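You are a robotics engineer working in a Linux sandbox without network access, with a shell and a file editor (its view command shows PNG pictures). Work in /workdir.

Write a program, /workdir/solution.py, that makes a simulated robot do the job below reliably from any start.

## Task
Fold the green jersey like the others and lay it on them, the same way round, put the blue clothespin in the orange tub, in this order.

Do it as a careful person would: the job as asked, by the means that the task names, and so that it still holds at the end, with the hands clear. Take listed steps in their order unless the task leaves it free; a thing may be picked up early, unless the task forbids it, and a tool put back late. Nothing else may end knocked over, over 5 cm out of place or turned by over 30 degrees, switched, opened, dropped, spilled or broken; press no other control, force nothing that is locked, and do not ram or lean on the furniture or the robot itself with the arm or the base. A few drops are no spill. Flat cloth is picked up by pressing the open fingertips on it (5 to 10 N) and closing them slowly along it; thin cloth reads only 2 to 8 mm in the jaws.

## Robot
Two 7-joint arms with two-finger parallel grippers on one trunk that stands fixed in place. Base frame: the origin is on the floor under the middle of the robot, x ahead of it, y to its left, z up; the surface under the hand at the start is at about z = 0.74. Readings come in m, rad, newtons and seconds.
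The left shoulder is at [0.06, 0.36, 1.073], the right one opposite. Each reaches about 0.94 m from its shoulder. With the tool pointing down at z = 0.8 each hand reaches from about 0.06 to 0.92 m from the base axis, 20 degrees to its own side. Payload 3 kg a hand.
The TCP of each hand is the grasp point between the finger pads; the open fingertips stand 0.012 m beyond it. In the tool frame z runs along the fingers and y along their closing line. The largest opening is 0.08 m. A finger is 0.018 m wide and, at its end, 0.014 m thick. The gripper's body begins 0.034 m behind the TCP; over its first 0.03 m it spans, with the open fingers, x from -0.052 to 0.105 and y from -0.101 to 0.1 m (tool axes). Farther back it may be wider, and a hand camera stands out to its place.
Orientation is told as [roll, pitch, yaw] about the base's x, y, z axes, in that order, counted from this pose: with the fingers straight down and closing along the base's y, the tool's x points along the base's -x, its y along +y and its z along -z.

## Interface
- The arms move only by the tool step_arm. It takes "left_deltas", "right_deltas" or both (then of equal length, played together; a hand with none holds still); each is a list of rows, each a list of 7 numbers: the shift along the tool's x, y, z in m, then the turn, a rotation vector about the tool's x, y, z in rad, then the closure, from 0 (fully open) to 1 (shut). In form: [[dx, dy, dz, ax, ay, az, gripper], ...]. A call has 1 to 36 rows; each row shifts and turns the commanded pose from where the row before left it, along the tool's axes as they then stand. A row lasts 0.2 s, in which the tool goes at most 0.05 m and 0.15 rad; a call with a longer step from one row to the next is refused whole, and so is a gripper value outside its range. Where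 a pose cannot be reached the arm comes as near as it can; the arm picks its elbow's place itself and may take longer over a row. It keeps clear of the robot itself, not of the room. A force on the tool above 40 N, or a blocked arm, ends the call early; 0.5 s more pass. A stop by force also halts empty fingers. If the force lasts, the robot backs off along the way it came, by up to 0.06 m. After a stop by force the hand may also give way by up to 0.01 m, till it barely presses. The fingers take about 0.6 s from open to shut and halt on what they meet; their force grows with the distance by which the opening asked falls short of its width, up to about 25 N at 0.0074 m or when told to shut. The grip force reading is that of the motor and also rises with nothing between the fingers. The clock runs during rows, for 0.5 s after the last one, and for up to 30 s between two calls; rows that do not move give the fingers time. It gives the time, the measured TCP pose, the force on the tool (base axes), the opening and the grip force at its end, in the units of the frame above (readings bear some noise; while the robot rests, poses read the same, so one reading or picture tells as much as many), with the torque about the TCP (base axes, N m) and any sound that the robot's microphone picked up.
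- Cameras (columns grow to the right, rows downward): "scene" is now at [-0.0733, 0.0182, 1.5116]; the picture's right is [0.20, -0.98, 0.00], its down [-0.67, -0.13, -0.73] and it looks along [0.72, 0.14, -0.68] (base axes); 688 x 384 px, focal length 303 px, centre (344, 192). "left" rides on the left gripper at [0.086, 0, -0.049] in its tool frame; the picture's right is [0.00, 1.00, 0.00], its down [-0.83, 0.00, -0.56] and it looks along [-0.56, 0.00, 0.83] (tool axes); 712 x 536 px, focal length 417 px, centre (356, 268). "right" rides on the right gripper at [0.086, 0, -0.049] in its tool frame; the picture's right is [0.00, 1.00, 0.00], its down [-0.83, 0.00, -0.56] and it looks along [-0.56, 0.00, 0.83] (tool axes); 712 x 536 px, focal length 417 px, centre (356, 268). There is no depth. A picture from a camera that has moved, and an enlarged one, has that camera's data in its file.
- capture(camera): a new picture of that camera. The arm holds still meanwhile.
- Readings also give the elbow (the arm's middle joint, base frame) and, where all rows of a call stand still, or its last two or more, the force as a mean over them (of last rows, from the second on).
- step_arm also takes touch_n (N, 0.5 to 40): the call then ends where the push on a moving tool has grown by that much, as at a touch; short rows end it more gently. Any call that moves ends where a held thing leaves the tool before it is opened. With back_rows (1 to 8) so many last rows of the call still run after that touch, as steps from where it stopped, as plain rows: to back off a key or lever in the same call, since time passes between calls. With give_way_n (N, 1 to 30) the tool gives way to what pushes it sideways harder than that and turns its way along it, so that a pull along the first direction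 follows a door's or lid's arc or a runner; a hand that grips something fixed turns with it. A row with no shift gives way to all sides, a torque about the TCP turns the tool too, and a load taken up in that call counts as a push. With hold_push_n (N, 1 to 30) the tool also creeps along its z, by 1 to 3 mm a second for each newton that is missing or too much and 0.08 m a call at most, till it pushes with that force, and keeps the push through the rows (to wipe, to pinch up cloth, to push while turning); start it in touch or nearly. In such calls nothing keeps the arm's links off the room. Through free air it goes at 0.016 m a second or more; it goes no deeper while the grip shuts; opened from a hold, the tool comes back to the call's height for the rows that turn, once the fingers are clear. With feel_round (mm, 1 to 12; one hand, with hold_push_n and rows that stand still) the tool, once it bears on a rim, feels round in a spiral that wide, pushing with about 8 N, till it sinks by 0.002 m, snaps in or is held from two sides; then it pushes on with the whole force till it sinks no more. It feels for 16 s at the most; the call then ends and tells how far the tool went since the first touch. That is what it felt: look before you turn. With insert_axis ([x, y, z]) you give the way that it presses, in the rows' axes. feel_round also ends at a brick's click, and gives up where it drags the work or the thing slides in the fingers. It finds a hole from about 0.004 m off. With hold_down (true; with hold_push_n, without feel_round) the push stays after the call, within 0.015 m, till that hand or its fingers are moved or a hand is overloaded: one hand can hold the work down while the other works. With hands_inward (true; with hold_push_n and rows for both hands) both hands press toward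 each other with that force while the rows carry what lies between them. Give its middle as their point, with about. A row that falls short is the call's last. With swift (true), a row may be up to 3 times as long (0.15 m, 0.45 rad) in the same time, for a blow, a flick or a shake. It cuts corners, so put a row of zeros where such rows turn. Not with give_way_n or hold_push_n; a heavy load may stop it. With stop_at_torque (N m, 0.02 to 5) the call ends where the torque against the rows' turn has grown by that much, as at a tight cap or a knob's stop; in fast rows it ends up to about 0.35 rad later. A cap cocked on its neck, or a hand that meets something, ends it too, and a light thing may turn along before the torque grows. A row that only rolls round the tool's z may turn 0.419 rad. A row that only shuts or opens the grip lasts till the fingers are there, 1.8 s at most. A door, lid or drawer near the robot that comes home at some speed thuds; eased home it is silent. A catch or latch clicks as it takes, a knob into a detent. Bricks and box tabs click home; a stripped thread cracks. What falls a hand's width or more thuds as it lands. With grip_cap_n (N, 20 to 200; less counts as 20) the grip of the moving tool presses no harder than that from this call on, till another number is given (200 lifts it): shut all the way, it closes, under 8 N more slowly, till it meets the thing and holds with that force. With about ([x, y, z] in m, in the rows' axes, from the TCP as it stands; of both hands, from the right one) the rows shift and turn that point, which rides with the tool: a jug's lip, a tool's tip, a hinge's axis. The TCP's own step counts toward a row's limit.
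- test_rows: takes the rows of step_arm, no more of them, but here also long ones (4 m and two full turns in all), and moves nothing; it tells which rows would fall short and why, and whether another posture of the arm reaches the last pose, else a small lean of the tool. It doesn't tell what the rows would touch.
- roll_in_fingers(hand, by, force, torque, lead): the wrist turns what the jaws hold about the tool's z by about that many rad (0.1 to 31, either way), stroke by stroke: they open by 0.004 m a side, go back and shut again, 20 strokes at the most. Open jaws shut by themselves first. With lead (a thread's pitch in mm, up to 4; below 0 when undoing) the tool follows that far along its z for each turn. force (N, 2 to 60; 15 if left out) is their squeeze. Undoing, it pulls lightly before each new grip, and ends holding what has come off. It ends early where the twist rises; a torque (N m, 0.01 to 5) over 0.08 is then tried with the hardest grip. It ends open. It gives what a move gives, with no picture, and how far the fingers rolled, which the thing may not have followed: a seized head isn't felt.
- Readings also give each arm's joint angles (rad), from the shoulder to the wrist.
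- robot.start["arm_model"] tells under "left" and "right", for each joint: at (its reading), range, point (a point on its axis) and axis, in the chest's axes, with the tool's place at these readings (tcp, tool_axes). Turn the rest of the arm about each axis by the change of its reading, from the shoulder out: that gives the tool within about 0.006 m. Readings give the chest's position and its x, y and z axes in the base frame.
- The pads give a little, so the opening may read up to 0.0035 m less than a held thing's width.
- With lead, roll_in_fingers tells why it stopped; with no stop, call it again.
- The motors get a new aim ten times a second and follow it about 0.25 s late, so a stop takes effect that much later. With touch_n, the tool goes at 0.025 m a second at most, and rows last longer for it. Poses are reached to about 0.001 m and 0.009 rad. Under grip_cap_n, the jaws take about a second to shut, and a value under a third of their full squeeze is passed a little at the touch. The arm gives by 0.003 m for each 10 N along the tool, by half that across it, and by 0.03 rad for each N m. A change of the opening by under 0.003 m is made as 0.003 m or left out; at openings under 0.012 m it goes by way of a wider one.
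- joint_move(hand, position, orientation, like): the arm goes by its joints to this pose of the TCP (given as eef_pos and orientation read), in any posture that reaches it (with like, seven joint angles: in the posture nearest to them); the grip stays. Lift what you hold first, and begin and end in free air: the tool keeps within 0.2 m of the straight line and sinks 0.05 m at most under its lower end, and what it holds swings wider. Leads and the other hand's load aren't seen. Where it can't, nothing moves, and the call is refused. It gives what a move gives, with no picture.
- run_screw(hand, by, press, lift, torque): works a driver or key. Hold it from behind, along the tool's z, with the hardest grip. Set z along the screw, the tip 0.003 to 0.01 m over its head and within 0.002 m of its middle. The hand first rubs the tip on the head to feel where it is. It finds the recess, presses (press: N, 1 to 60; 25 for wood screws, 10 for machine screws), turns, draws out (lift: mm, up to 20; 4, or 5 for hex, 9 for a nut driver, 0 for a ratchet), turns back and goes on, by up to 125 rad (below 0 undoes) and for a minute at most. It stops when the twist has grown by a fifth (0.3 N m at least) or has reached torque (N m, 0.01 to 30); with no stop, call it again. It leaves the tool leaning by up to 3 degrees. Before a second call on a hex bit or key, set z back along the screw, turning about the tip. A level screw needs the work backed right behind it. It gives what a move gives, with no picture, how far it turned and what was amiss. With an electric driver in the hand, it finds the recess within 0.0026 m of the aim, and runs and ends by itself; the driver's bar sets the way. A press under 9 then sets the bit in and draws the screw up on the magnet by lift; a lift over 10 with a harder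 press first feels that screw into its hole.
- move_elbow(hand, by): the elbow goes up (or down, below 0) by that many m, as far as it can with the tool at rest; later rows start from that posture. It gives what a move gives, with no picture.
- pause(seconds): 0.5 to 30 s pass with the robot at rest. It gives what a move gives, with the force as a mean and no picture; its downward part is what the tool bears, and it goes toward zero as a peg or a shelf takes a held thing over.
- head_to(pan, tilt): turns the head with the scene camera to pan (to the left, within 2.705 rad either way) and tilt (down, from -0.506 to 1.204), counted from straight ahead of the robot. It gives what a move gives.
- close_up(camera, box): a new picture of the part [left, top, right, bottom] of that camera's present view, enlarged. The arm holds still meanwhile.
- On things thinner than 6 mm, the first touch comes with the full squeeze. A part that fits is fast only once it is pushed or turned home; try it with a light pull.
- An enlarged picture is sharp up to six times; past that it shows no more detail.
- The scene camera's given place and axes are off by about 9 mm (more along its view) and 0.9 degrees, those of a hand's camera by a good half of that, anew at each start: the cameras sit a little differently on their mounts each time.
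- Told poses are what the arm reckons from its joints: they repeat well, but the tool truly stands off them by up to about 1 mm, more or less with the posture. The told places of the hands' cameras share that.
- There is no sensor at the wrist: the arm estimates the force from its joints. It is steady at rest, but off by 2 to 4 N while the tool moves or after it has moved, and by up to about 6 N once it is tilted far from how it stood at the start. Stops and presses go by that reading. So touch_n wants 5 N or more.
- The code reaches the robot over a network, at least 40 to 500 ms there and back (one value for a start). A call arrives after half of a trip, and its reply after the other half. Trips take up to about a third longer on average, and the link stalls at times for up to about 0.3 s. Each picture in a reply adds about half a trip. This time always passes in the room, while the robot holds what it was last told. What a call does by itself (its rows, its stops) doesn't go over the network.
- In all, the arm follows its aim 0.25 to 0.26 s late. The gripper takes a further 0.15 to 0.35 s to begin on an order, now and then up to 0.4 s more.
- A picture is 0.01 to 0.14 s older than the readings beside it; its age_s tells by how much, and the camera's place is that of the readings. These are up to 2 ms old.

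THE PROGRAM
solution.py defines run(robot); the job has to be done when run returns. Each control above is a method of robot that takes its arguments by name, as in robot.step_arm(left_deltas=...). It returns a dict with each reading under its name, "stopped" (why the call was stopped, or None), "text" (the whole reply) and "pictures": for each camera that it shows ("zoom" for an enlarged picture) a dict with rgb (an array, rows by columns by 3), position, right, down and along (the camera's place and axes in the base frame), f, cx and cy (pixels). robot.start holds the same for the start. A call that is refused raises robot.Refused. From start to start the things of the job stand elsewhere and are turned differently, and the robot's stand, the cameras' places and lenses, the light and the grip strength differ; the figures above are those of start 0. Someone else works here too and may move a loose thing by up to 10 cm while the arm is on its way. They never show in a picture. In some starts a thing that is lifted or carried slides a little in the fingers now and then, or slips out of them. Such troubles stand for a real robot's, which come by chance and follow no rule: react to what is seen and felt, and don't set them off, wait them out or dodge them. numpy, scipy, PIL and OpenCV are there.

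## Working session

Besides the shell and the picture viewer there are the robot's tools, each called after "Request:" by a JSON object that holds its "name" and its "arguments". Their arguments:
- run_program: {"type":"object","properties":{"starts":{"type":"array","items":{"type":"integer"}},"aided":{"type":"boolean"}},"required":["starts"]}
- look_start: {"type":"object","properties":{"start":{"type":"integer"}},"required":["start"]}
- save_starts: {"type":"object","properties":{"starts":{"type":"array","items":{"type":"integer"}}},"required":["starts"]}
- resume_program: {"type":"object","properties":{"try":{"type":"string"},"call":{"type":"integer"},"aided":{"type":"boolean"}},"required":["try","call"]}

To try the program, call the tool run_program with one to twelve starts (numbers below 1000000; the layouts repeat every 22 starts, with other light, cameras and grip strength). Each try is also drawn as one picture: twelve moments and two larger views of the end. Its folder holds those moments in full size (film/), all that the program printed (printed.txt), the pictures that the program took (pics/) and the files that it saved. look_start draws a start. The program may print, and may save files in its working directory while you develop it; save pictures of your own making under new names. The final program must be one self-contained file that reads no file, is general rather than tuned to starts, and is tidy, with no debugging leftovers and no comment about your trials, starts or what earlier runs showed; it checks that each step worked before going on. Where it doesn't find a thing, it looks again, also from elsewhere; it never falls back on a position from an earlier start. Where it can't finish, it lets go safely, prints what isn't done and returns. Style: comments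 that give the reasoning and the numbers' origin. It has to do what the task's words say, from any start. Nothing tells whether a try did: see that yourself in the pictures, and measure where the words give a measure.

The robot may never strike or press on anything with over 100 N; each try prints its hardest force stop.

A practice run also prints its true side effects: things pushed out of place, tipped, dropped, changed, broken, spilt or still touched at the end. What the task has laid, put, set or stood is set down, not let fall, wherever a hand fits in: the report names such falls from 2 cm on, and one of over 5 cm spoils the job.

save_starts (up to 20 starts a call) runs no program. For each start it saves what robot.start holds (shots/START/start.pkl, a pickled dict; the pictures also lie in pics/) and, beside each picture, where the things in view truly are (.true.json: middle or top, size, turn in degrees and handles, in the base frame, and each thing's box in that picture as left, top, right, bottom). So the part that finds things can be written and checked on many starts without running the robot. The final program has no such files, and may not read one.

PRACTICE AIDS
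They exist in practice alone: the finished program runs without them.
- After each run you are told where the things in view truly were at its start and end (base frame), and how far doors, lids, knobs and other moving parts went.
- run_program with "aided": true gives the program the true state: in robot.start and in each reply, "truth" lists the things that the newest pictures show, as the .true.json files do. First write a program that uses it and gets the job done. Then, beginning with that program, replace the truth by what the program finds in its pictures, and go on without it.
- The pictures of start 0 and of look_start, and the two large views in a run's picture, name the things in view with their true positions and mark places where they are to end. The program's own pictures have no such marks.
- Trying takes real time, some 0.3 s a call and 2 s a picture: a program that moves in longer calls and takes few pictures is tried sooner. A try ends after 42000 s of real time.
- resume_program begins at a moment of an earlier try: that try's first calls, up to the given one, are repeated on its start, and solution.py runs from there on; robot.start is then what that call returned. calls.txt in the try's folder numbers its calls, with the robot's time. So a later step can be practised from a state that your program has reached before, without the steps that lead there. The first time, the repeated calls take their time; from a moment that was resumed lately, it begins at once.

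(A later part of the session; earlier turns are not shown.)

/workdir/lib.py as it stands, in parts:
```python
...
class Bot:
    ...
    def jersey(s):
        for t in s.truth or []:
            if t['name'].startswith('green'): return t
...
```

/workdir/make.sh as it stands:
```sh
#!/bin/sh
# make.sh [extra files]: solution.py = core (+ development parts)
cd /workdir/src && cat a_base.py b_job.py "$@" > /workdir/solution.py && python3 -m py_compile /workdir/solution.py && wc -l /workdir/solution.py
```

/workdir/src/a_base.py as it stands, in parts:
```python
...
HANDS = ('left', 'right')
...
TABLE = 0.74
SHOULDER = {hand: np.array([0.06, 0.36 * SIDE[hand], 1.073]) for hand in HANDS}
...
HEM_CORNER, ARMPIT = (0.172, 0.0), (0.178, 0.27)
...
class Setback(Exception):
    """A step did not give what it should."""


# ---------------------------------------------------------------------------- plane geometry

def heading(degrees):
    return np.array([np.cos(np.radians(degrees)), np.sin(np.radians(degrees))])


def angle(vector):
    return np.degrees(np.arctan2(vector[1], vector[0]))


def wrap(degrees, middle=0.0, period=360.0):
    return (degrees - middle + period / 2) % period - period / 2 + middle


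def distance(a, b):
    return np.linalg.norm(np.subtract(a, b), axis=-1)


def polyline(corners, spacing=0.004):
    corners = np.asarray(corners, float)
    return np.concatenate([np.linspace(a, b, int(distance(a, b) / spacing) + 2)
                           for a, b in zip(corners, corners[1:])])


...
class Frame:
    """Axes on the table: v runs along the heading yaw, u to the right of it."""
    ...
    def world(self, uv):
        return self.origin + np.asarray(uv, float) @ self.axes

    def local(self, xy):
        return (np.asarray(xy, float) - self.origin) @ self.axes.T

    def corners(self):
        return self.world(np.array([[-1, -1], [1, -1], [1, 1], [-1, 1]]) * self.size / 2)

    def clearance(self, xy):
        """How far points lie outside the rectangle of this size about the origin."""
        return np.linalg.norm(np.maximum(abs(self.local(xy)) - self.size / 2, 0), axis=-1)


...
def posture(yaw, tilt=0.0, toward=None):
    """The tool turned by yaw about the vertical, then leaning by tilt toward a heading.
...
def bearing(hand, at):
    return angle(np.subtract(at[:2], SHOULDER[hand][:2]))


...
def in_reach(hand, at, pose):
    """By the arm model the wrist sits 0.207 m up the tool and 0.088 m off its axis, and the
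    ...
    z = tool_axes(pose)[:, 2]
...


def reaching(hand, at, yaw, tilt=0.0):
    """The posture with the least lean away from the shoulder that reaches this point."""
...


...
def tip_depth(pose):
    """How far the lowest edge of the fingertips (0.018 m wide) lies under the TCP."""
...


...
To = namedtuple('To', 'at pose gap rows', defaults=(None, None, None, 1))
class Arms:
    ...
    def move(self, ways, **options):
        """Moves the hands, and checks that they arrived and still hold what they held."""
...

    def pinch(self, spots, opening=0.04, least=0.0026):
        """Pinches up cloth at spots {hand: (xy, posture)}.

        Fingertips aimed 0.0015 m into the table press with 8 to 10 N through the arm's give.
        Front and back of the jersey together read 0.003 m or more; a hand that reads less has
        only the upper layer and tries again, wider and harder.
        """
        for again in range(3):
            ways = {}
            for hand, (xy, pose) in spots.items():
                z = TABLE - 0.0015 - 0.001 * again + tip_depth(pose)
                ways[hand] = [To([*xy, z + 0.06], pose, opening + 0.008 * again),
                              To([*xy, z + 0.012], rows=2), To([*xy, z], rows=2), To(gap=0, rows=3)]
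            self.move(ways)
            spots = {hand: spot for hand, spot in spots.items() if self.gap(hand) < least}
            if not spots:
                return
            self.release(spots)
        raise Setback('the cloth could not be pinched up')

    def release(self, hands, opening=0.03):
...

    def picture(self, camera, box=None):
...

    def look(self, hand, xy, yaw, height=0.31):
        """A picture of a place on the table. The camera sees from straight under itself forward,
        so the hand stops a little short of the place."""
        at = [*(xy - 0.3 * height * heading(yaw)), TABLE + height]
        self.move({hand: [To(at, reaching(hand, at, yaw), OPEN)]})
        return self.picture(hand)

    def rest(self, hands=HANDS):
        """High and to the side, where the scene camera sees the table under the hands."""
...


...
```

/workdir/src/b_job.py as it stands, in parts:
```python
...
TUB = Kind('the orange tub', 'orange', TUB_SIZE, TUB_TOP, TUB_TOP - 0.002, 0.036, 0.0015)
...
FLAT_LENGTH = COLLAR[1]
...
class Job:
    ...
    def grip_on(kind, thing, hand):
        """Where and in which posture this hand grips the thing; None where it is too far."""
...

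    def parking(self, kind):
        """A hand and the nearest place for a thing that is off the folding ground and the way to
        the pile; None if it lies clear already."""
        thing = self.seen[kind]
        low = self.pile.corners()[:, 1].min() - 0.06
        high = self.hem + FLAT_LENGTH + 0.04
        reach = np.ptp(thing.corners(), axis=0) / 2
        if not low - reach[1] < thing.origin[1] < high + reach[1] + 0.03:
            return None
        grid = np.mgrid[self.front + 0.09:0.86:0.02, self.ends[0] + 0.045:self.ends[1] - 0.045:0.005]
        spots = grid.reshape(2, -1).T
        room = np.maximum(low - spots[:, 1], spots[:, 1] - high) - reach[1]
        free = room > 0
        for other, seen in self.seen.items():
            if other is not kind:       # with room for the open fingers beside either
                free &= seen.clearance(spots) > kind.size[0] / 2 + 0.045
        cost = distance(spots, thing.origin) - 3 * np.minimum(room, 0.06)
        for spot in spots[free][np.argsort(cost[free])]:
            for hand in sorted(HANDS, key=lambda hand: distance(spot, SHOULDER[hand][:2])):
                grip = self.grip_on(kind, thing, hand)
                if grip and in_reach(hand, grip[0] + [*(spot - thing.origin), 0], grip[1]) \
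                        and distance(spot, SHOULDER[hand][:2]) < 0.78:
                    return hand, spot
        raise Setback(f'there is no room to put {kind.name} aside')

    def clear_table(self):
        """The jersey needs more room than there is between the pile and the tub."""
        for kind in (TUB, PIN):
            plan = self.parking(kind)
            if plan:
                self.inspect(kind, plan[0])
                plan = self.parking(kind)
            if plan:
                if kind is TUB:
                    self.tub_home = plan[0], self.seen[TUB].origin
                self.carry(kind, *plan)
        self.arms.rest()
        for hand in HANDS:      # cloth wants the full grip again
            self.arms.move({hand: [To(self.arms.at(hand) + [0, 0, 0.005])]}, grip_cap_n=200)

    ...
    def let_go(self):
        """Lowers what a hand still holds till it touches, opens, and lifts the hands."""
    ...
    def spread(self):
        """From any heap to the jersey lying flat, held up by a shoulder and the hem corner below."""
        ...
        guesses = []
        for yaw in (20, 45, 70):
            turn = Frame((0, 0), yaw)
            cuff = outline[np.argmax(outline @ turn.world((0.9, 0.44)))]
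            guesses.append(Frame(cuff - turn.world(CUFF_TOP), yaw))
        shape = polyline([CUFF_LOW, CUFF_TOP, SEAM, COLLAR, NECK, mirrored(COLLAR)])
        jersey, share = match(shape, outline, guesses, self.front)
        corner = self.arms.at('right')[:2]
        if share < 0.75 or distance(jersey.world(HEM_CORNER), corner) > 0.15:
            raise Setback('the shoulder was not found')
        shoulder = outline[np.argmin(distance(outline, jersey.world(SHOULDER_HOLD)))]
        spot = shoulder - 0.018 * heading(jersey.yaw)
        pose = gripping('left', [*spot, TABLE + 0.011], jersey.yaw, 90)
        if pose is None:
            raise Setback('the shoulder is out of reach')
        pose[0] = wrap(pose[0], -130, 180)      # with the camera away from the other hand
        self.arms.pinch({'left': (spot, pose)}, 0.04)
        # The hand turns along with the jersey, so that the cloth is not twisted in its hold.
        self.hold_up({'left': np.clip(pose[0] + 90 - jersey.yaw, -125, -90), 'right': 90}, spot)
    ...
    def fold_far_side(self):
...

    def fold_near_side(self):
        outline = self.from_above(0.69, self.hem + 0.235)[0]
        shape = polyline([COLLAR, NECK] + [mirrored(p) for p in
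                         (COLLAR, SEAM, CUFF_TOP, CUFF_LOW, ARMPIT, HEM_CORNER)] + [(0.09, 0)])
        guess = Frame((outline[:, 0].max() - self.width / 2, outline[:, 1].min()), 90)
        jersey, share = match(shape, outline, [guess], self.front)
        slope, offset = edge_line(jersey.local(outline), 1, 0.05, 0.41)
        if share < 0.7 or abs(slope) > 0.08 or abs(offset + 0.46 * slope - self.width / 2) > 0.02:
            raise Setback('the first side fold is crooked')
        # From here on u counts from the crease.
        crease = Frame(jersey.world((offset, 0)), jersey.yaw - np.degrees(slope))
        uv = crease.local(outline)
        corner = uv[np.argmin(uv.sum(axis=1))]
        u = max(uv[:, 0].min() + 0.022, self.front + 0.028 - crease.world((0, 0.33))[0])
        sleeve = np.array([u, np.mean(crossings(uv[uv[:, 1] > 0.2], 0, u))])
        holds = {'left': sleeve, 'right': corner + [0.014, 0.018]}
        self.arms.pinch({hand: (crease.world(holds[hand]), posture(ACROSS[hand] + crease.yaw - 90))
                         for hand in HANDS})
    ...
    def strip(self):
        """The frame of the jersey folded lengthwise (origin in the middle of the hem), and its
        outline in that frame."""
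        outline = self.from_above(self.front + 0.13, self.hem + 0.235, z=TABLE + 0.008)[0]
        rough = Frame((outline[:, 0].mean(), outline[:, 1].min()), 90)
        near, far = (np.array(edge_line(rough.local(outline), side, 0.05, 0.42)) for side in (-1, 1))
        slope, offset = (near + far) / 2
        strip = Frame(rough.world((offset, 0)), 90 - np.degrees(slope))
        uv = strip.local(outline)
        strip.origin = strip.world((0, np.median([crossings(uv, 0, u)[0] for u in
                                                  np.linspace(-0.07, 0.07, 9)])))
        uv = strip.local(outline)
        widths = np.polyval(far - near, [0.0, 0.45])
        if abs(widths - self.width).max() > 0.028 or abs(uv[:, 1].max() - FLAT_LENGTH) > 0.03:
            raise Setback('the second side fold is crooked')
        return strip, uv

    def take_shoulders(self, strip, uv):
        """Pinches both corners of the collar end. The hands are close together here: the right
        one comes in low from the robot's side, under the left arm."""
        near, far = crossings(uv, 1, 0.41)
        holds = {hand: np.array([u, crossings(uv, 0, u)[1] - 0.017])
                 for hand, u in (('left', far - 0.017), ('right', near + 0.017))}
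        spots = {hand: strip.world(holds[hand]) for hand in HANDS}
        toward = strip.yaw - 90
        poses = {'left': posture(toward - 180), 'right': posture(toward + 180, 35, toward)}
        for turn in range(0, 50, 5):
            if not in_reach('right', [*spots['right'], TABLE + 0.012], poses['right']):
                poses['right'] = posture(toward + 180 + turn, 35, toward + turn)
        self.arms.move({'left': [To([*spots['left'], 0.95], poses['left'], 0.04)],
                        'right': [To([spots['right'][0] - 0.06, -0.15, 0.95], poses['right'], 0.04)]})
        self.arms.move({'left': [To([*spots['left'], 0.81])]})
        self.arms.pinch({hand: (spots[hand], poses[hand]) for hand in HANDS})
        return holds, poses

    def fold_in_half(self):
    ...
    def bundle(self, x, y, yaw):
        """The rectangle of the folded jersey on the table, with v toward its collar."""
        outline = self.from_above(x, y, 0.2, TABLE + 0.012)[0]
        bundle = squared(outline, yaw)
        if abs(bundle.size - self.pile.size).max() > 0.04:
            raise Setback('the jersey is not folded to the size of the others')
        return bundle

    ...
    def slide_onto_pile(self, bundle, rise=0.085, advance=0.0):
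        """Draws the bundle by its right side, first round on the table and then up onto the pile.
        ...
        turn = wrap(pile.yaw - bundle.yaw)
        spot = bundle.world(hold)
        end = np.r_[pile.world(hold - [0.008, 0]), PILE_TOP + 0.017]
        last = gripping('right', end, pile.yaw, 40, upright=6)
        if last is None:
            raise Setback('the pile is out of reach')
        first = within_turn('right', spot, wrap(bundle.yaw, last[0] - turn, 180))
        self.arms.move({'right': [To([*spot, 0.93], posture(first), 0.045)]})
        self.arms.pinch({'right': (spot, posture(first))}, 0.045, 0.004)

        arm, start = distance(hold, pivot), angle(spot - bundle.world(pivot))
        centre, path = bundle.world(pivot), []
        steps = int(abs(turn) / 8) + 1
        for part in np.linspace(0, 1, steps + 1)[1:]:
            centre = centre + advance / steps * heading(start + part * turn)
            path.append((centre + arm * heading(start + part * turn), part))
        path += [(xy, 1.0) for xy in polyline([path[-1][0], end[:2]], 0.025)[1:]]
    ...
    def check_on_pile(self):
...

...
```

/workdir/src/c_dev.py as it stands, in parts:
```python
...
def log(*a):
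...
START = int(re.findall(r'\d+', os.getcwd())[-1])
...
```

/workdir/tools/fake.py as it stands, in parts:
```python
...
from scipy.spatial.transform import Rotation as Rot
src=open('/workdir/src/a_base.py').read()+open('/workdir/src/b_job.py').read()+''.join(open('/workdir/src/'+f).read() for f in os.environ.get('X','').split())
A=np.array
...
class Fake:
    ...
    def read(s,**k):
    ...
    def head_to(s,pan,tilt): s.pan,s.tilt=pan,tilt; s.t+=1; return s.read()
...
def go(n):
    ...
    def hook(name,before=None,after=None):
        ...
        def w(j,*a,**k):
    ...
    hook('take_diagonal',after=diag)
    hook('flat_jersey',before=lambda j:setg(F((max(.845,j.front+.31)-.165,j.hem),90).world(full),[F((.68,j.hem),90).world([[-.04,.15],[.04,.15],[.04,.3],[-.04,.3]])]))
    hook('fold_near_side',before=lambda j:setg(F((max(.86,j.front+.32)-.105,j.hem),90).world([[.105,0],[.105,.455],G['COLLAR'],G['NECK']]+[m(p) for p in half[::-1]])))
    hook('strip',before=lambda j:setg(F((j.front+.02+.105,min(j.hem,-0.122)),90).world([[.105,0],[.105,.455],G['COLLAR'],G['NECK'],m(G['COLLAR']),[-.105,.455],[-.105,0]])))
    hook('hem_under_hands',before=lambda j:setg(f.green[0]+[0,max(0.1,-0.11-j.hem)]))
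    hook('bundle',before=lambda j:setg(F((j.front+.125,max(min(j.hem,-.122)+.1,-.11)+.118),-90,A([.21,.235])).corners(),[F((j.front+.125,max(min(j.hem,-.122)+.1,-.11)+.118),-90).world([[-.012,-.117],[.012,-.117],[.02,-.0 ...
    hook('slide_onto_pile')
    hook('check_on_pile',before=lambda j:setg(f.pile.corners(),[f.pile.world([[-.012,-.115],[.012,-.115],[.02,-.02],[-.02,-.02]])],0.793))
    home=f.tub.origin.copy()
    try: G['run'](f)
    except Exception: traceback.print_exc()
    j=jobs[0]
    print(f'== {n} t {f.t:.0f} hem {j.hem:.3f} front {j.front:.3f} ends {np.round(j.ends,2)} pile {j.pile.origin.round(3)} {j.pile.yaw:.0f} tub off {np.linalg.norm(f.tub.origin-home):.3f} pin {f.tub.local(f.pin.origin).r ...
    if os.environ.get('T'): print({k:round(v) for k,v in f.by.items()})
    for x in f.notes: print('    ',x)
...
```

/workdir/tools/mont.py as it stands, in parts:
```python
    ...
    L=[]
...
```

```bash
cd /workdir; python3 - <<'E'
def rep(s,a,b):
    assert s.count(a)==1,(a,s.count(a)); return s.replace(a,b)
j=open('src/b_job.py').read()
a=j.index("    def parking(self, kind):"); b=j.index("    def clear_table(self):")
j=j[:a]+'''    def parking(self, kind):
        """A hand and a near place for a thing that is off the folding ground and off the way to
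        the pile; None if it lies clear already."""
        thing = self.seen[kind]
        reach = np.ptp(thing.corners(), axis=0) / 2
        way = cKDTree(polyline([(self.front + 0.2, self.hem), self.pile.origin]))

        def room(spots):
            beside = np.maximum(self.hem - 0.1 - spots[:, 1], spots[:, 1] - self.hem - FLAT_LENGTH - 0.04)
            return np.minimum(beside, way.query(spots)[0] - 0.18) - reach[1]

        if room(thing.origin[None])[0] > 0.03:
            return None
        spots = np.mgrid[self.front + reach[0] + 0.025:0.86:0.02,
                         self.ends[0] + 0.045:self.ends[1] - 0.045:0.005].reshape(2, -1).T
        free = room(spots) > 0
        for other, seen in self.seen.items():
            if other is not kind:       # with room for the open fingers beside either
                free &= seen.clearance(spots) > kind.size[0] / 2 + 0.04
        cost = distance(spots, thing.origin) - 3 * np.minimum(room(spots), 0.06)
        if kind is TUB:                 # at the front, to leave the pin a place behind it
            cost += 2 * spots[:, 0]
        for spot in spots[free][np.argsort(cost[free])]:
            for hand in sorted(HANDS, key=lambda hand: distance(spot, SHOULDER[hand][:2])):
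                grip = distance(spot, SHOULDER[hand][:2]) < 0.78 and self.grip_on(kind, thing, hand)
                if grip and in_reach(hand, grip[0] + [*(spot - thing.origin), 0], grip[1]):
                    return hand, spot
        raise Setback(f'there is no room to put {kind.name} aside')

'''+j[b:]
open('src/b_job.py','w').write(j)
f=open('tools/fake.py').read()
f=rep(f,"    home=f.tub.origin.copy()\n","    home=f.tub.origin.copy(); hook('spread',before=lambda j:print('   parked tub',home,f.tub.origin.round(3),'pin',f.pin.origin.round(3)))\n")
open('tools/fake.py','w').write(f)
E
time python3 tools/fake.py 0 8 13 20 14 10 2>&1 | cut -c1-250
```

```text
   parked tub [0.6   0.336] [0.594 0.552] pin [0.806 0.514]
== 0 t 223 hem -0.098 front 0.509 ends [-0.59  0.69] pile [ 0.787 -0.263] 21 tub off 0.005 pin [-0.011 -0.001]
   parked tub [0.683 0.16 ] [0.613 0.336] pin [0.767 0.337]
== 8 t 214 hem -0.276 front 0.509 ends [-0.89  0.38] pile [ 0.751 -0.652] 19 tub off 0.000 pin [-0.011 -0.002]
   parked tub [ 0.66  -0.169] [ 0.593 -0.923] pin [ 0.547 -0.55 ]
Not done: fold the jersey and lay it on the pile; put the tub back; put the clothespin in the tub (the pile was not seen clearly).
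== 13 t 217 hem -0.340 front 0.509 ends [-1.1   0.18] pile [ 0.843 -0.749] -30 tub off 0.757 pin [-0.006 -0.376]
   parked tub [0.674 0.028] [0.654 0.285] pin [0.797 0.287]
== 20 t 234 hem -0.327 front 0.558 ends [-0.94  0.33] pile [ 0.793 -0.698] -14 tub off 0.000 pin [-0.011 -0.002]
   parked tub [0.688 0.09 ] [0.664 0.387] pin [0.829 0.38 ]
== 14 t 217 hem -0.240 front 0.558 ends [-0.84  0.43] pile [ 0.788 -0.606] -8 tub off 0.000 pin [-0.011  0.002]
   parked tub [0.663 0.102] [0.588 0.332] pin [0.806 0.335]
== 10 t 229 hem -0.275 front 0.509 ends [-0.89  0.39] pile [ 0.786 -0.643] 28 tub off 0.000 pin [-0.011 -0.001]
real	0m40.433s
user	1m13.392s
sys	0m1.548s
```

```bash
cd /workdir; python3 - <<'E'
def rep(s,a,b):
    assert s.count(a)==1,(a,s.count(a)); return s.replace(a,b)
j=open('src/b_job.py').read()
j=rep(j,"            return np.minimum(beside, way.query(spots)[0] - 0.18) - reach[1]\n","            return np.min([beside, way.query(spots)[0] - 0.18, self.heap.clearance(spots) - 0.1],\n                          axis=0) - reach[1]\n")
open('src/b_job.py','w').write(j)
E
cat > src/x.py <<'E'

_fp=find_pile
def find_pile(p):
    r=_fp(p); print('fp',r and (r.origin,r.yaw,r.size)); cv2.imwrite(f'/workdir/view/fp{int(r is None)}.png',p['rgb'][...,::-1]); return r
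E
X=x.py NOIK=1 python3 tools/fake.py 13 2>&1 | cut -c1-250;  python3 tools/mont.py view/m.png 2 0.8 view/fp0.png view/fp1.png
```

```text
fp (array([ 0.83046201, -0.73759869]), -30.313891006910058, array([0.2128821 , 0.27236451]))
fp (array([ 0.84358526, -0.74893665]), -30.132322657610636, array([0.20923925, 0.22842788]))
   parked tub [ 0.66  -0.169] [ 0.593 -0.923] pin [ 0.547 -0.715]
fp None
fp (array([ 0.84349857, -0.74912415]), -30.459655300062835, array([0.21505884, 0.27814986]))
fp None
fp (array([ 0.84349857, -0.74912415]), -30.459655300062835, array([0.21505884, 0.27814986]))
fp None
fp (array([ 0.84349857, -0.74912415]), -30.459655300062835, array([0.21505884, 0.27814986]))
Not done: fold the jersey and lay it on the pile; put the tub back; put the clothespin in the tub (the pile was not seen clearly).
== 13 t 218 hem -0.340 front 0.509 ends [-1.1   0.18] pile [ 0.843 -0.749] -30 tub off 0.757 pin [ 0.017 -0.213]
```

View /workdir/view/m.png

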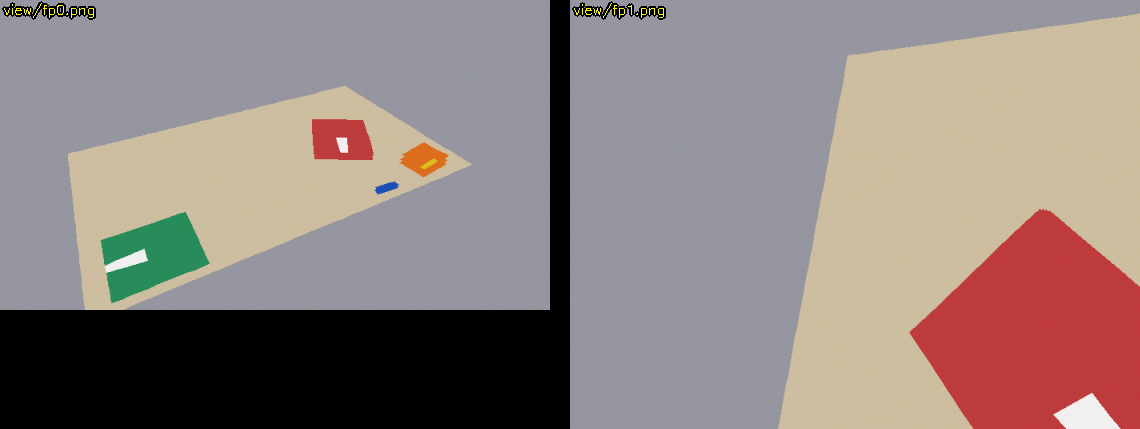

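```bash
cd /workdir; python3 - <<'E'
def rep(s,a,b):
    assert s.count(a)==1,(a,s.count(a)); return s.replace(a,b)
s=open('src/a_base.py').read()
s=rep(s,'''        so the hand stops a little short of the place."""
        at = [*(xy - 0.3 * height * heading(yaw)), TABLE + height]
''','''        so the hand stops a little short of the place; it faces one that it cannot get over."""
        at = [*(xy - 0.3 * height * heading(yaw)), TABLE + height]
        if not in_reach(hand, at, posture(yaw, 8, bearing(hand, at))):
            yaw = bearing(hand, xy)
            at[:2] = xy - 0.3 * height * heading(yaw)
''')
open('src/a_base.py','w').write(s)
E
python3 tools/fake.py 13 20 2>&1 | cut -c1-250
```

```text
   parked tub [ 0.66  -0.169] [ 0.593 -0.924] pin [ 0.546 -0.711]
Not done: fold the jersey and lay it on the pile; put the tub back; put the clothespin in the tub (the pile is out of reach).
== 13 t 197 hem -0.340 front 0.509 ends [-1.09  0.18] pile [ 0.841 -0.746] -30 tub off 0.758 pin [ 0.016 -0.218]
   parked tub [0.674 0.028] [0.654 0.283] pin [0.797 0.284]
== 20 t 237 hem -0.327 front 0.558 ends [-0.94  0.33] pile [ 0.791 -0.696] -14 tub off 0.000 pin [-0.011 -0.002]
```

```bash
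cd /workdir; for s in 7 29 51 73; do echo == $s; grep -v "^   J\|capture\|close_up" runs/006_start$s/log.txt | sed -n '/^strip/,$p' | cut -c1-190; done; python3 tools/mont.py view/m.png 4 0.9 runs/006_start{7,29,51,73}/top5.png runs/006_start{7,29,51,73}/top4.png
```

```text
== 7
strip [ 0.63130769 -0.06      ] [-0.04342055  0.99905688] -0.23619826976271446 0.25633562090724427 0.09536728030373483
#49 step_arm real 8 t 136.9 | l n20 [0.6056, -0.156, 0.8843] F[-2.2, 0.1, 0.6] gap 0.0437 | r n20 [0.7049, -0.2813, 0.8644] F[-0.5, 0.2, 0.1] gap 0.0434 None ['left hand out of reach, approa
#50 step_arm real 10 t 140.5 | l n9 [0.6057, -0.1562, 0.8844] F[-0.7, 1.1, 0.1] gap 0.0 | r n9 [0.706, -0.2751, 0.8521] F[-0.2, -1.3, 1.5] gap 0.0 None ['left hand out of reach, approached a
collar now 0.2564037721338198
#52 step_arm real 5 t 142.0 | l n14 [0.5862, -0.1617, 0.925] F[0.7, 0.7, 1.0] gap 0.0 | r n14 [0.7038, -0.2034, 0.9196] F[-0.8, -0.5, 0.1] gap 0.0 None ['left hand out of reach, approached a
#54 step_arm real 5 t 143.9 | l n4 [0.5861, -0.162, 0.9308] F[-1.2, 0.8, 0.2] gap 0.0301 | r n4 [0.7035, -0.2037, 0.9448] F[1.3, -0.6, -0.7] gap 0.0301 None ['left hand out of reach, approac
#55 step_arm real 7 t 147.1 | l n9 [0.689, 0.1792, 1.0509] F[-0.2, 1.9, 0.2] gap 0.08 | r n9 [0.6902, -0.3002, 1.0501] F[-0.3, -0.4, 1.1] gap 0.08 None []
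bundle -0.23619826976271446 0.24087252587086916 -0.0010428616850235786 0.19546624770746274
#58 step_arm real 6 t 150.0 | l n7 [0.5004, 0.421, 1.0502] F[0.1, -0.7, 1.1] gap 0.08 None []
#59 step_arm real 196 t 161.2 | r n20 [0.6398, -0.2843, 0.7554] F[1.6, -1.3, 6.1] gap 0.0053 None []
#60 step_arm real 144 t 166.9 | r n25 [0.6604, -0.2507, 1.0675] F[0.6, -1.0, -0.6] gap 0.0047 None []
#62 step_arm real 125 t 171.8 | r n20 [0.5881, -0.5316, 0.8008] F[2.9, -0.7, 3.4] gap 0.005 None []
#63 step_arm real 46 t 173.7 | r n4 [0.5881, -0.5323, 0.8495] F[2.0, -1.2, 0.9] gap 0.04 None []
#64 step_arm real 19 t 176.3 | r n10 [0.5315, -0.508, 1.081] F[1.2, -0.5, -0.6] gap 0.08 None []
#66 step_arm real 8 t 179.4 | r n11 [0.6912, -0.6602, 1.0799] F[0.5, 0.2, 0.3] gap 0.08 None []
end 1798493256.543915
== 29
strip [ 0.63772213 -0.06      ] [0.05477594 0.99849867] -0.21853390489276656 0.257981596813041 0.10191894205158722
#49 step_arm real 7 t 110.1 | l n7 [0.4997, 0.4186, 1.0511] F[-0.8, 1.3, 1.5] gap 0.0797 None []
#50 step_arm real 189 t 120.4 | r n21 [0.6278, -0.263, 0.7542] F[-1.6, 1.7, 9.8] gap 0.0019 None []
#51 step_arm real 106 t 125.0 | r n20 [0.6505, 0.1722, 0.7703] F[0.7, -0.5, -0.5] gap 0.0019 None []
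#53 step_arm real 50 t 126.8 | r n4 [0.6508, 0.1712, 0.8187] F[-1.2, -0.5, -1.5] gap 0.0298 None []
#54 step_arm real 20 t 130.8 | l n13 [0.6884, 0.1802, 1.0507] F[0.7, 0.8, 1.9] gap 0.0797 | r n13 [0.6904, -0.2999, 1.0508] F[0.1, 1.2, -0.1] gap 0.08 None []
bundle -0.016369253377304896 0.24690109131553542 -0.00011062987976978578 0.20457014396212006
#57 step_arm real 7 t 133.2 | l n7 [0.5003, 0.4214, 1.0508] F[0.2, 0.3, 0.8] gap 0.0797 None []
#58 step_arm real 238 t 143.6 | r n21 [0.6393, -0.0625, 0.7571] F[1.1, 1.2, 8.2] gap 0.0058 None []
#59 step_arm real 140 t 149.4 | r n25 [0.6595, -0.2484, 1.0668] F[0.1, 0.0, -0.1] gap 0.0048 None []
#61 step_arm real 108 t 154.0 | r n20 [0.5876, -0.5316, 0.8019] F[0.0, -0.4, 0.7] gap 0.0048 None []
#62 step_arm real 51 t 156.0 | r n4 [0.5865, -0.5318, 0.8506] F[-0.2, -0.4, -0.7] gap 0.04 None []
#63 step_arm real 10 t 159.3 | r n10 [0.5327, -0.5078, 1.0789] F[-1.1, -0.4, 0.0] gap 0.08 None []
#65 step_arm real 11 t 162.9 | r n11 [0.6916, -0.6577, 1.0815] F[0.1, -0.1, -0.4] gap 0.08 None []
end 1798492969.7447014
== 51
strip [ 0.64431676 -0.06      ] [-0.03778676  0.99928583] -0.24683258617422416 0.23818620325829407 0.08613188412724496
#49 step_arm real 9 t 124.4 | l n7 [0.5019, 0.4201, 1.0506] F[-2.2, -0.9, -1.5] gap 0.0799 None []
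#50 step_arm real 84 t 128.7 | r n14 [0.655, -0.2921, 0.7569] F[-1.7, 0.9, 11.2] gap 0.0065 None []
#51 step_arm real 133 t 133.3 | r n20 [0.634, 0.1538, 0.7719] F[-0.1, 0.0, 1.8] gap 0.0061 None []
#53 step_arm real 54 t 135.2 | r n4 [0.6333, 0.1533, 0.8197] F[-1.2, -0.9, -0.6] gap 0.0302 None []
#54 step_arm real 32 t 138.3 | l n12 [0.6893, 0.1786, 1.0491] F[-1.4, -1.5, 0.7] gap 0.0799 | r n12 [0.6905, -0.3008, 1.05] F[-0.7, -0.5, 0.0] gap 0.0799 None []
bundle 0.024599417338689165 0.2364480123189593 0.002030370786739108 0.2008396208240462
#57 step_arm real 6 t 141.0 | l n7 [0.4995, 0.4222, 1.0508] F[-1.8, -1.3, -0.5] gap 0.0799 None []
#58 step_arm real 307 t 151.7 | r n20 [0.6468, -0.0204, 0.7604] F[-1.9, 2.0, 13.0] gap 0.0068 None []
#59 step_arm real 155 t 157.3 | r n25 [0.6623, -0.2493, 1.0649] F[-1.3, -0.7, -1.1] gap 0.0043 None []
#61 step_arm real 126 t 162.0 | r n20 [0.589, -0.5309, 0.8027] F[1.9, 1.4, 8.5] gap 0.005 None []
#62 step_arm real 99 t 165.6 | r n4 [0.5875, -0.5316, 0.8492] F[-2.0, -0.3, -1.0] gap 0.0396 None []
#63 step_arm real 12 t 169.0 | r n10 [0.5329, -0.507, 1.0798] F[-0.6, -0.8, -0.8] gap 0.0799 None []
#65 step_arm real 6 t 171.9 | r n11 [0.6916, -0.6587, 1.0799] F[-1.2, 0.1, -0.4] gap 0.0799 None []
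end 1798493452.2374406
== 73
strip [ 0.76160216 -0.06      ] [0.04327925 0.99906301] -0.21464785178748036 0.2620386841242474 0.09975971826492751
#48 step_arm real 8 t 130.1 | l n7 [0.5, 0.4194, 1.0498] F[0.7, -0.8, 2.1] gap 0.0801 None []
#49 step_arm real 88 t 136.3 | r n21 [0.7536, -0.2584, 0.7549] F[0.1, 1.5, 8.6] gap 0.0035 None []
#50 step_arm real 69 t 139.2 | r n9 [0.7535, -0.2545, 0.9966] F[-0.2, 1.1, 1.2] gap 0.0035 None []
collar now 0.1369555551067901
#52 step_arm real 108 t 143.8 | r n12 [0.7659, 0.052, 0.7741] F[-0.4, 0.2, -0.1] gap 0.0035 None []
#54 step_arm real 71 t 146.6 | r n4 [0.7653, 0.0512, 0.8251] F[-0.9, 0.0, 0.5] gap 0.0304 None []
#55 step_arm real 28 t 150.9 | l n13 [0.6893, 0.1824, 1.051] F[-0.1, 0.8, 1.0] gap 0.0801 | r n13 [0.69, -0.2972, 1.049] F[0.7, 1.1, 1.1] gap 0.0801 None []
bundle -0.0856425254996293 0.1446253201558259 0.004866151459493352 0.21274622188228187
#58 step_arm real 11 t 155.2 | l n7 [0.501, 0.4183, 1.0513] F[-0.7, 0.2, 0.4] gap 0.0801 None []
#59 step_arm real 236 t 166.2 | r n21 [0.6803, -0.1276, 0.7592] F[-1.9, 2.5, 13.1] gap 0.0053 None []
#60 step_arm real 162 t 172.2 | r n25 [0.6602, -0.2478, 1.0651] F[-0.1, 1.5, 0.7] gap 0.0042 None []
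#62 step_arm real 128 t 178.0 | r n22 [0.609, -0.6167, 0.8036] F[2.5, 1.6, 6.2] gap 0.0053 None []
#63 step_arm real 122 t 182.2 | r n4 [0.6089, -0.6179, 0.8505] F[-0.1, 1.1, 0.1] gap 0.0395 None []
#64 step_arm real 6 t 185.1 | r n10 [0.5313, -0.5072, 1.0796] F[-0.3, -0.6, -0.6] gap 0.0801 None []
#66 step_arm real 10 t 188.7 | r n11 [0.692, -0.6578, 1.0804] F[-0.1, 1.1, 1.6] gap 0.0801 None []
end 1798493408.0668118
```

View /workdir/view/m.png

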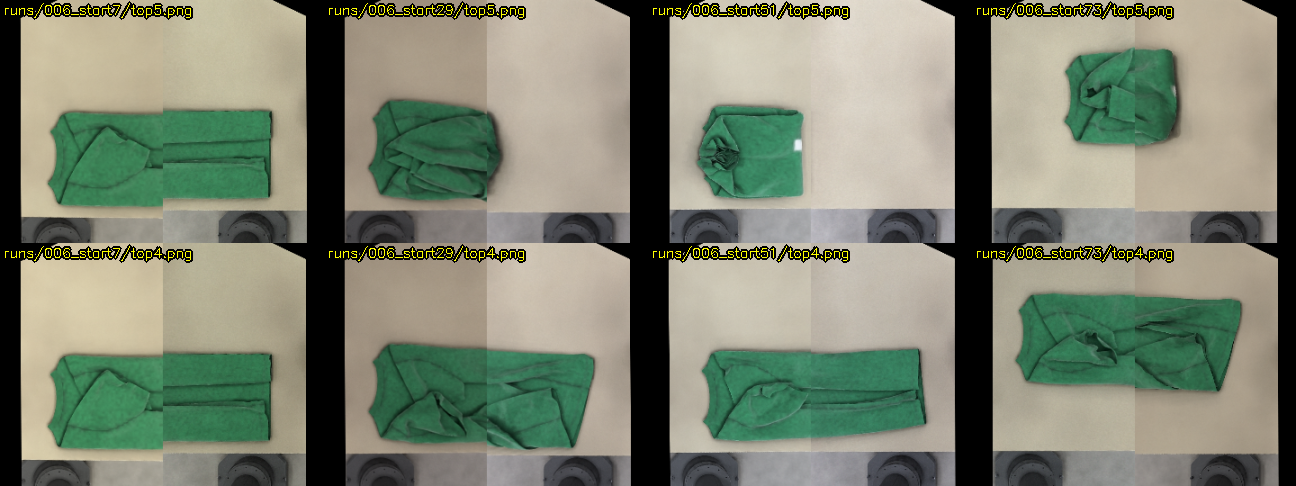

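```bash
cd /workdir; python3 - <<'E'
def rep(s,a,b):
    assert s.count(a)==1,(a,s.count(a)); return s.replace(a,b)
s=open('src/a_base.py').read()
s=rep(s,'''    """A step did not give what it should."""
''','''    """A step did not give what it should."""


def require(condition, complaint):
    if not condition:
        raise Setback(complaint)
''')
s=rep(s,"def pinch(self, spots, opening=0.04, least=0.0026):","def pinch(self, spots, opening=0.04, least=0.0026, thick=0.0):")
s=rep(s,"z = TABLE - 0.0015 - 0.001 * again + tip_depth(pose)","z = TABLE + thick - 0.0015 - 0.001 * again + tip_depth(pose)")
open('src/a_base.py','w').write(s)
j=open('src/b_job.py').read()
j=rep(j,'''        if share < 0.7 or abs(slope) > 0.08 or abs(offset + 0.46 * slope - self.width / 2) > 0.02:
            raise Setback('the first side fold is crooked')
''','''        require(share > 0.7 and abs(slope) < 0.08 and abs(offset + 0.46 * slope - self.width / 2) < 0.02,
                'the first side fold is crooked')
''')
j=rep(j,'''        if abs(widths - self.width).max() > 0.028 or abs(uv[:, 1].max() - FLAT_LENGTH) > 0.03:
            raise Setback('the second side fold is crooked')
''','''        require(abs(widths - self.width).max() < 0.028 and abs(uv[:, 1].max() - FLAT_LENGTH) < 0.03,
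                'the second side fold is crooked')
''')
j=rep(j,'''        if abs(bundle.size - self.pile.size).max() > 0.04:
            raise Setback('the jersey is not folded to the size of the others')
''','''        require(abs(bundle.size - self.pile.size).max() < 0.04,
                'the jersey is not folded to the size of the others')
''')
j=rep(j,'''        if share < 0.75 or distance(jersey.world(HEM_CORNER), corner) > 0.15:
            raise Setback('the shoulder was not found')
''','''        require(share > 0.75 and distance(jersey.world(HEM_CORNER), corner) < 0.15,
                'the shoulder was not found')
''')
j=rep(j,"self.arms.pinch({hand: (spots[hand], poses[hand]) for hand in HANDS})","self.arms.pinch({hand: (spots[hand], poses[hand]) for hand in HANDS}, thick=0.001)")
j=rep(j,"self.arms.pinch({'right': (spot, posture(first))}, 0.045, 0.004)","self.arms.pinch({'right': (spot, posture(first))}, 0.045, 0.004, 0.002)")
open('src/b_job.py','w').write(j)
E
cat > src/e_var.py <<'E'

# ---- variants
def require(ok, msg):
    if not ok: log('SOFT', msg)
if 'log' not in globals(): log = print
#        rotation, rise, advance
VAR = {2: ('one', 0.085, 0.0), 5: ('one', 0.06, 0.08), 7: ('one', 0.12, 0.08), 6: ('one', 0.085, 0.15), 8: ('one', 0.06, 0.15), 14: ('one', 0.085, 0.08),
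       0: ('two', 0.085, 0), 4: ('two', 0.06, 0), 11: ('two', 0.12, 0), 17: ('two', 0.085, 0), 20: ('two', 0.06, 0), 21: ('two', 0.10, 0)}.get(START % 22, ('one', 0.085, 0.08))
def snap(self, xy=None):
    xy = self.arms.at('right')[:2] if xy is None else xy
    self.robot.head_to(pan=float(np.arctan2(xy[1], xy[0] + 0.07)), tilt=0.72)
    self.arms.picture('scene', [224, 122, 464, 262])
def turn_flat(self, bundle):
    holds = {'right': bundle.size / 2 - 0.02, 'left': 0.02 - bundle.size / 2}
    yaw = angle(bundle.world(holds['left']) - bundle.world(holds['right']))
    yaws = {'right': yaw, 'left': yaw - 180}
    self.arms.pinch({h: (bundle.world(holds[h]), posture(yaws[h])) for h in HANDS}, 0.05, 0.004, 0.002)
    turn = wrap(self.pile.yaw - bundle.yaw)
    ways = {h: [] for h in HANDS}
    for part in np.linspace(0, 1, 14):
        now = Frame(bundle.origin + [0.045 * min(1, 2 * part), 0], bundle.yaw + part * turn)
        for h in HANDS:
            at = [*now.world(holds[h]), TABLE + 0.022]
            ways[h].append(To(at, reaching(h, at, yaws[h] + part * turn)))
    self.arms.move(ways)
    self.arms.release(HANDS, 0.04)
    return self.bundle(*now.origin, now.yaw)
def _draw(self, ways, steps):
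    inside = [self.pile.local(w.at[:2])[0] + self.pile.size[0] / 2 for w in ways]
    cuts = sorted({0, steps + 1, len(ways)} | {next(i for i in range(steps + 1, len(ways) + 1) if i == len(ways) or inside[i] > d) for d in (0.0, 0.1)})
    for a, b in zip(cuts, cuts[1:]):
        self.arms.move({'right': ways[a:b]}); snap(self, (self.arms.at('right')[:2] + [0, 0.08]))
Job.draw = _draw
_hu = Job.hem_under_hands
def _hem(self, strip, e):
    snap(self); r = _hu(self, strip, e); log('   hem expected', e); return r
Job.hem_under_hands = _hem
def _fold(self):
    self.width = self.pile.size[0] + 0.004
    log('PLAN', VAR, 'hem', self.hem, 'front', self.front, 'ends', np.array(self.ends), 'pile', self.pile)
    try:
        self.spread(); self.fold_far_side(); self.fold_near_side()
        bundle = self.fold_in_half()
        if VAR[0] == 'two': bundle = turn_flat(self, bundle)
        self.slide_onto_pile(bundle, VAR[1], VAR[2])
        laid = self.check_on_pile(); snap(self, self.pile.origin)
        log('LAID', self.pile.local(laid.origin), wrap(laid.yaw - self.pile.yaw), laid.size, self.pile.size)
    except Setback:
        self.let_go(); self.arms.rest()
    self.heap = None
Job.fold_and_lay = _fold
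E
X=e_var.py python3 tools/fake.py 0 2 8 11 17 20 2>&1 | grep -v "parked\|hem expected" | cut -c1-250
```

```text
PLAN ('two', 0.085, 0) hem -0.09760726521134594 front 0.5085239439889402 ends [-0.5854991  0.6872806] pile <Frame object at 0x7f960a9c24e0>
LAID [-0.00195076  0.00013686] -0.20764724987560612 [0.2050181  0.23036378] [0.21107706 0.23165099]
== 0 t 246 hem -0.098 front 0.509 ends [-0.59  0.69] pile [ 0.787 -0.263] 21 tub off 0.005 pin [-0.011 -0.001]
PLAN ('one', 0.085, 0.0) hem -0.24 front 0.5091652763168313 ends [-0.78835447  0.48720032] pile <Frame object at 0x7f960a9c24e0>
LAID [-1.95155629e-03 -4.79059510e-05] 0.20990665598486657 [0.20480759 0.2305235 ] [0.21125192 0.23160729]
== 2 t 221 hem -0.240 front 0.509 ends [-0.79  0.49] pile [ 0.773 -0.421] -21 tub off 0.000 pin [-0.011 -0.002]
PLAN ('one', 0.06, 0.15) hem -0.2762116234712164 front 0.509172062231585 ends [-0.89177591  0.38378838] pile <Frame object at 0x7f960a9c3f50>
LAID [-2.01877225e-03 -5.96088598e-05] -0.32754304737147777 [0.20510458 0.23057663] [0.21074554 0.23173351]
== 8 t 224 hem -0.276 front 0.509 ends [-0.89  0.38] pile [ 0.751 -0.652] 19 tub off 0.000 pin [-0.011 -0.002]
PLAN ('two', 0.12, 0) hem -0.203251208786831 front 0.5091158888587665 ends [-0.68454871  0.58762854] pile <Frame object at 0x7f960a9c3f50>
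LAID [-0.00228929 -0.00010256] 0.18846291473451515 [0.20513737 0.23030762] [0.21156039 0.23120899]
== 11 t 235 hem -0.203 front 0.509 ends [-0.68  0.59] pile [ 0.84  -0.362] -16 tub off 0.000 pin [-0.011 -0.002]
PLAN ('two', 0.085, 0) hem -0.16753731122146193 front 0.509254274881131 ends [-0.68782609  0.58347688] pile <Frame object at 0x7f960a766a50>
LAID [-0.00186425  0.00033683] 0.032263806243406634 [0.2052432  0.23018554] [0.21043532 0.2314418 ]
== 17 t 239 hem -0.168 front 0.509 ends [-0.69  0.58] pile [ 0.73  -0.341] -30 tub off 0.000 pin [-0.011  0.002]
PLAN ('two', 0.06, 0) hem -0.3265129196576948 front 0.5584918803433201 ends [-0.94021943  0.33348708] pile <Frame object at 0x7f960960bf50>
LAID [-0.00012291  0.0020948 ] 0.0717264201285559 [0.20518514 0.23089392] [0.20639069 0.2359758 ]
== 20 t 261 hem -0.327 front 0.558 ends [-0.94  0.33] pile [ 0.791 -0.696] -14 tub off 0.000 pin [-0.011 -0.002]
```

```bash
cd /workdir; ./make.sh c_dev.py e_var.py
```

```text
1299 /workdir/solution.py
```

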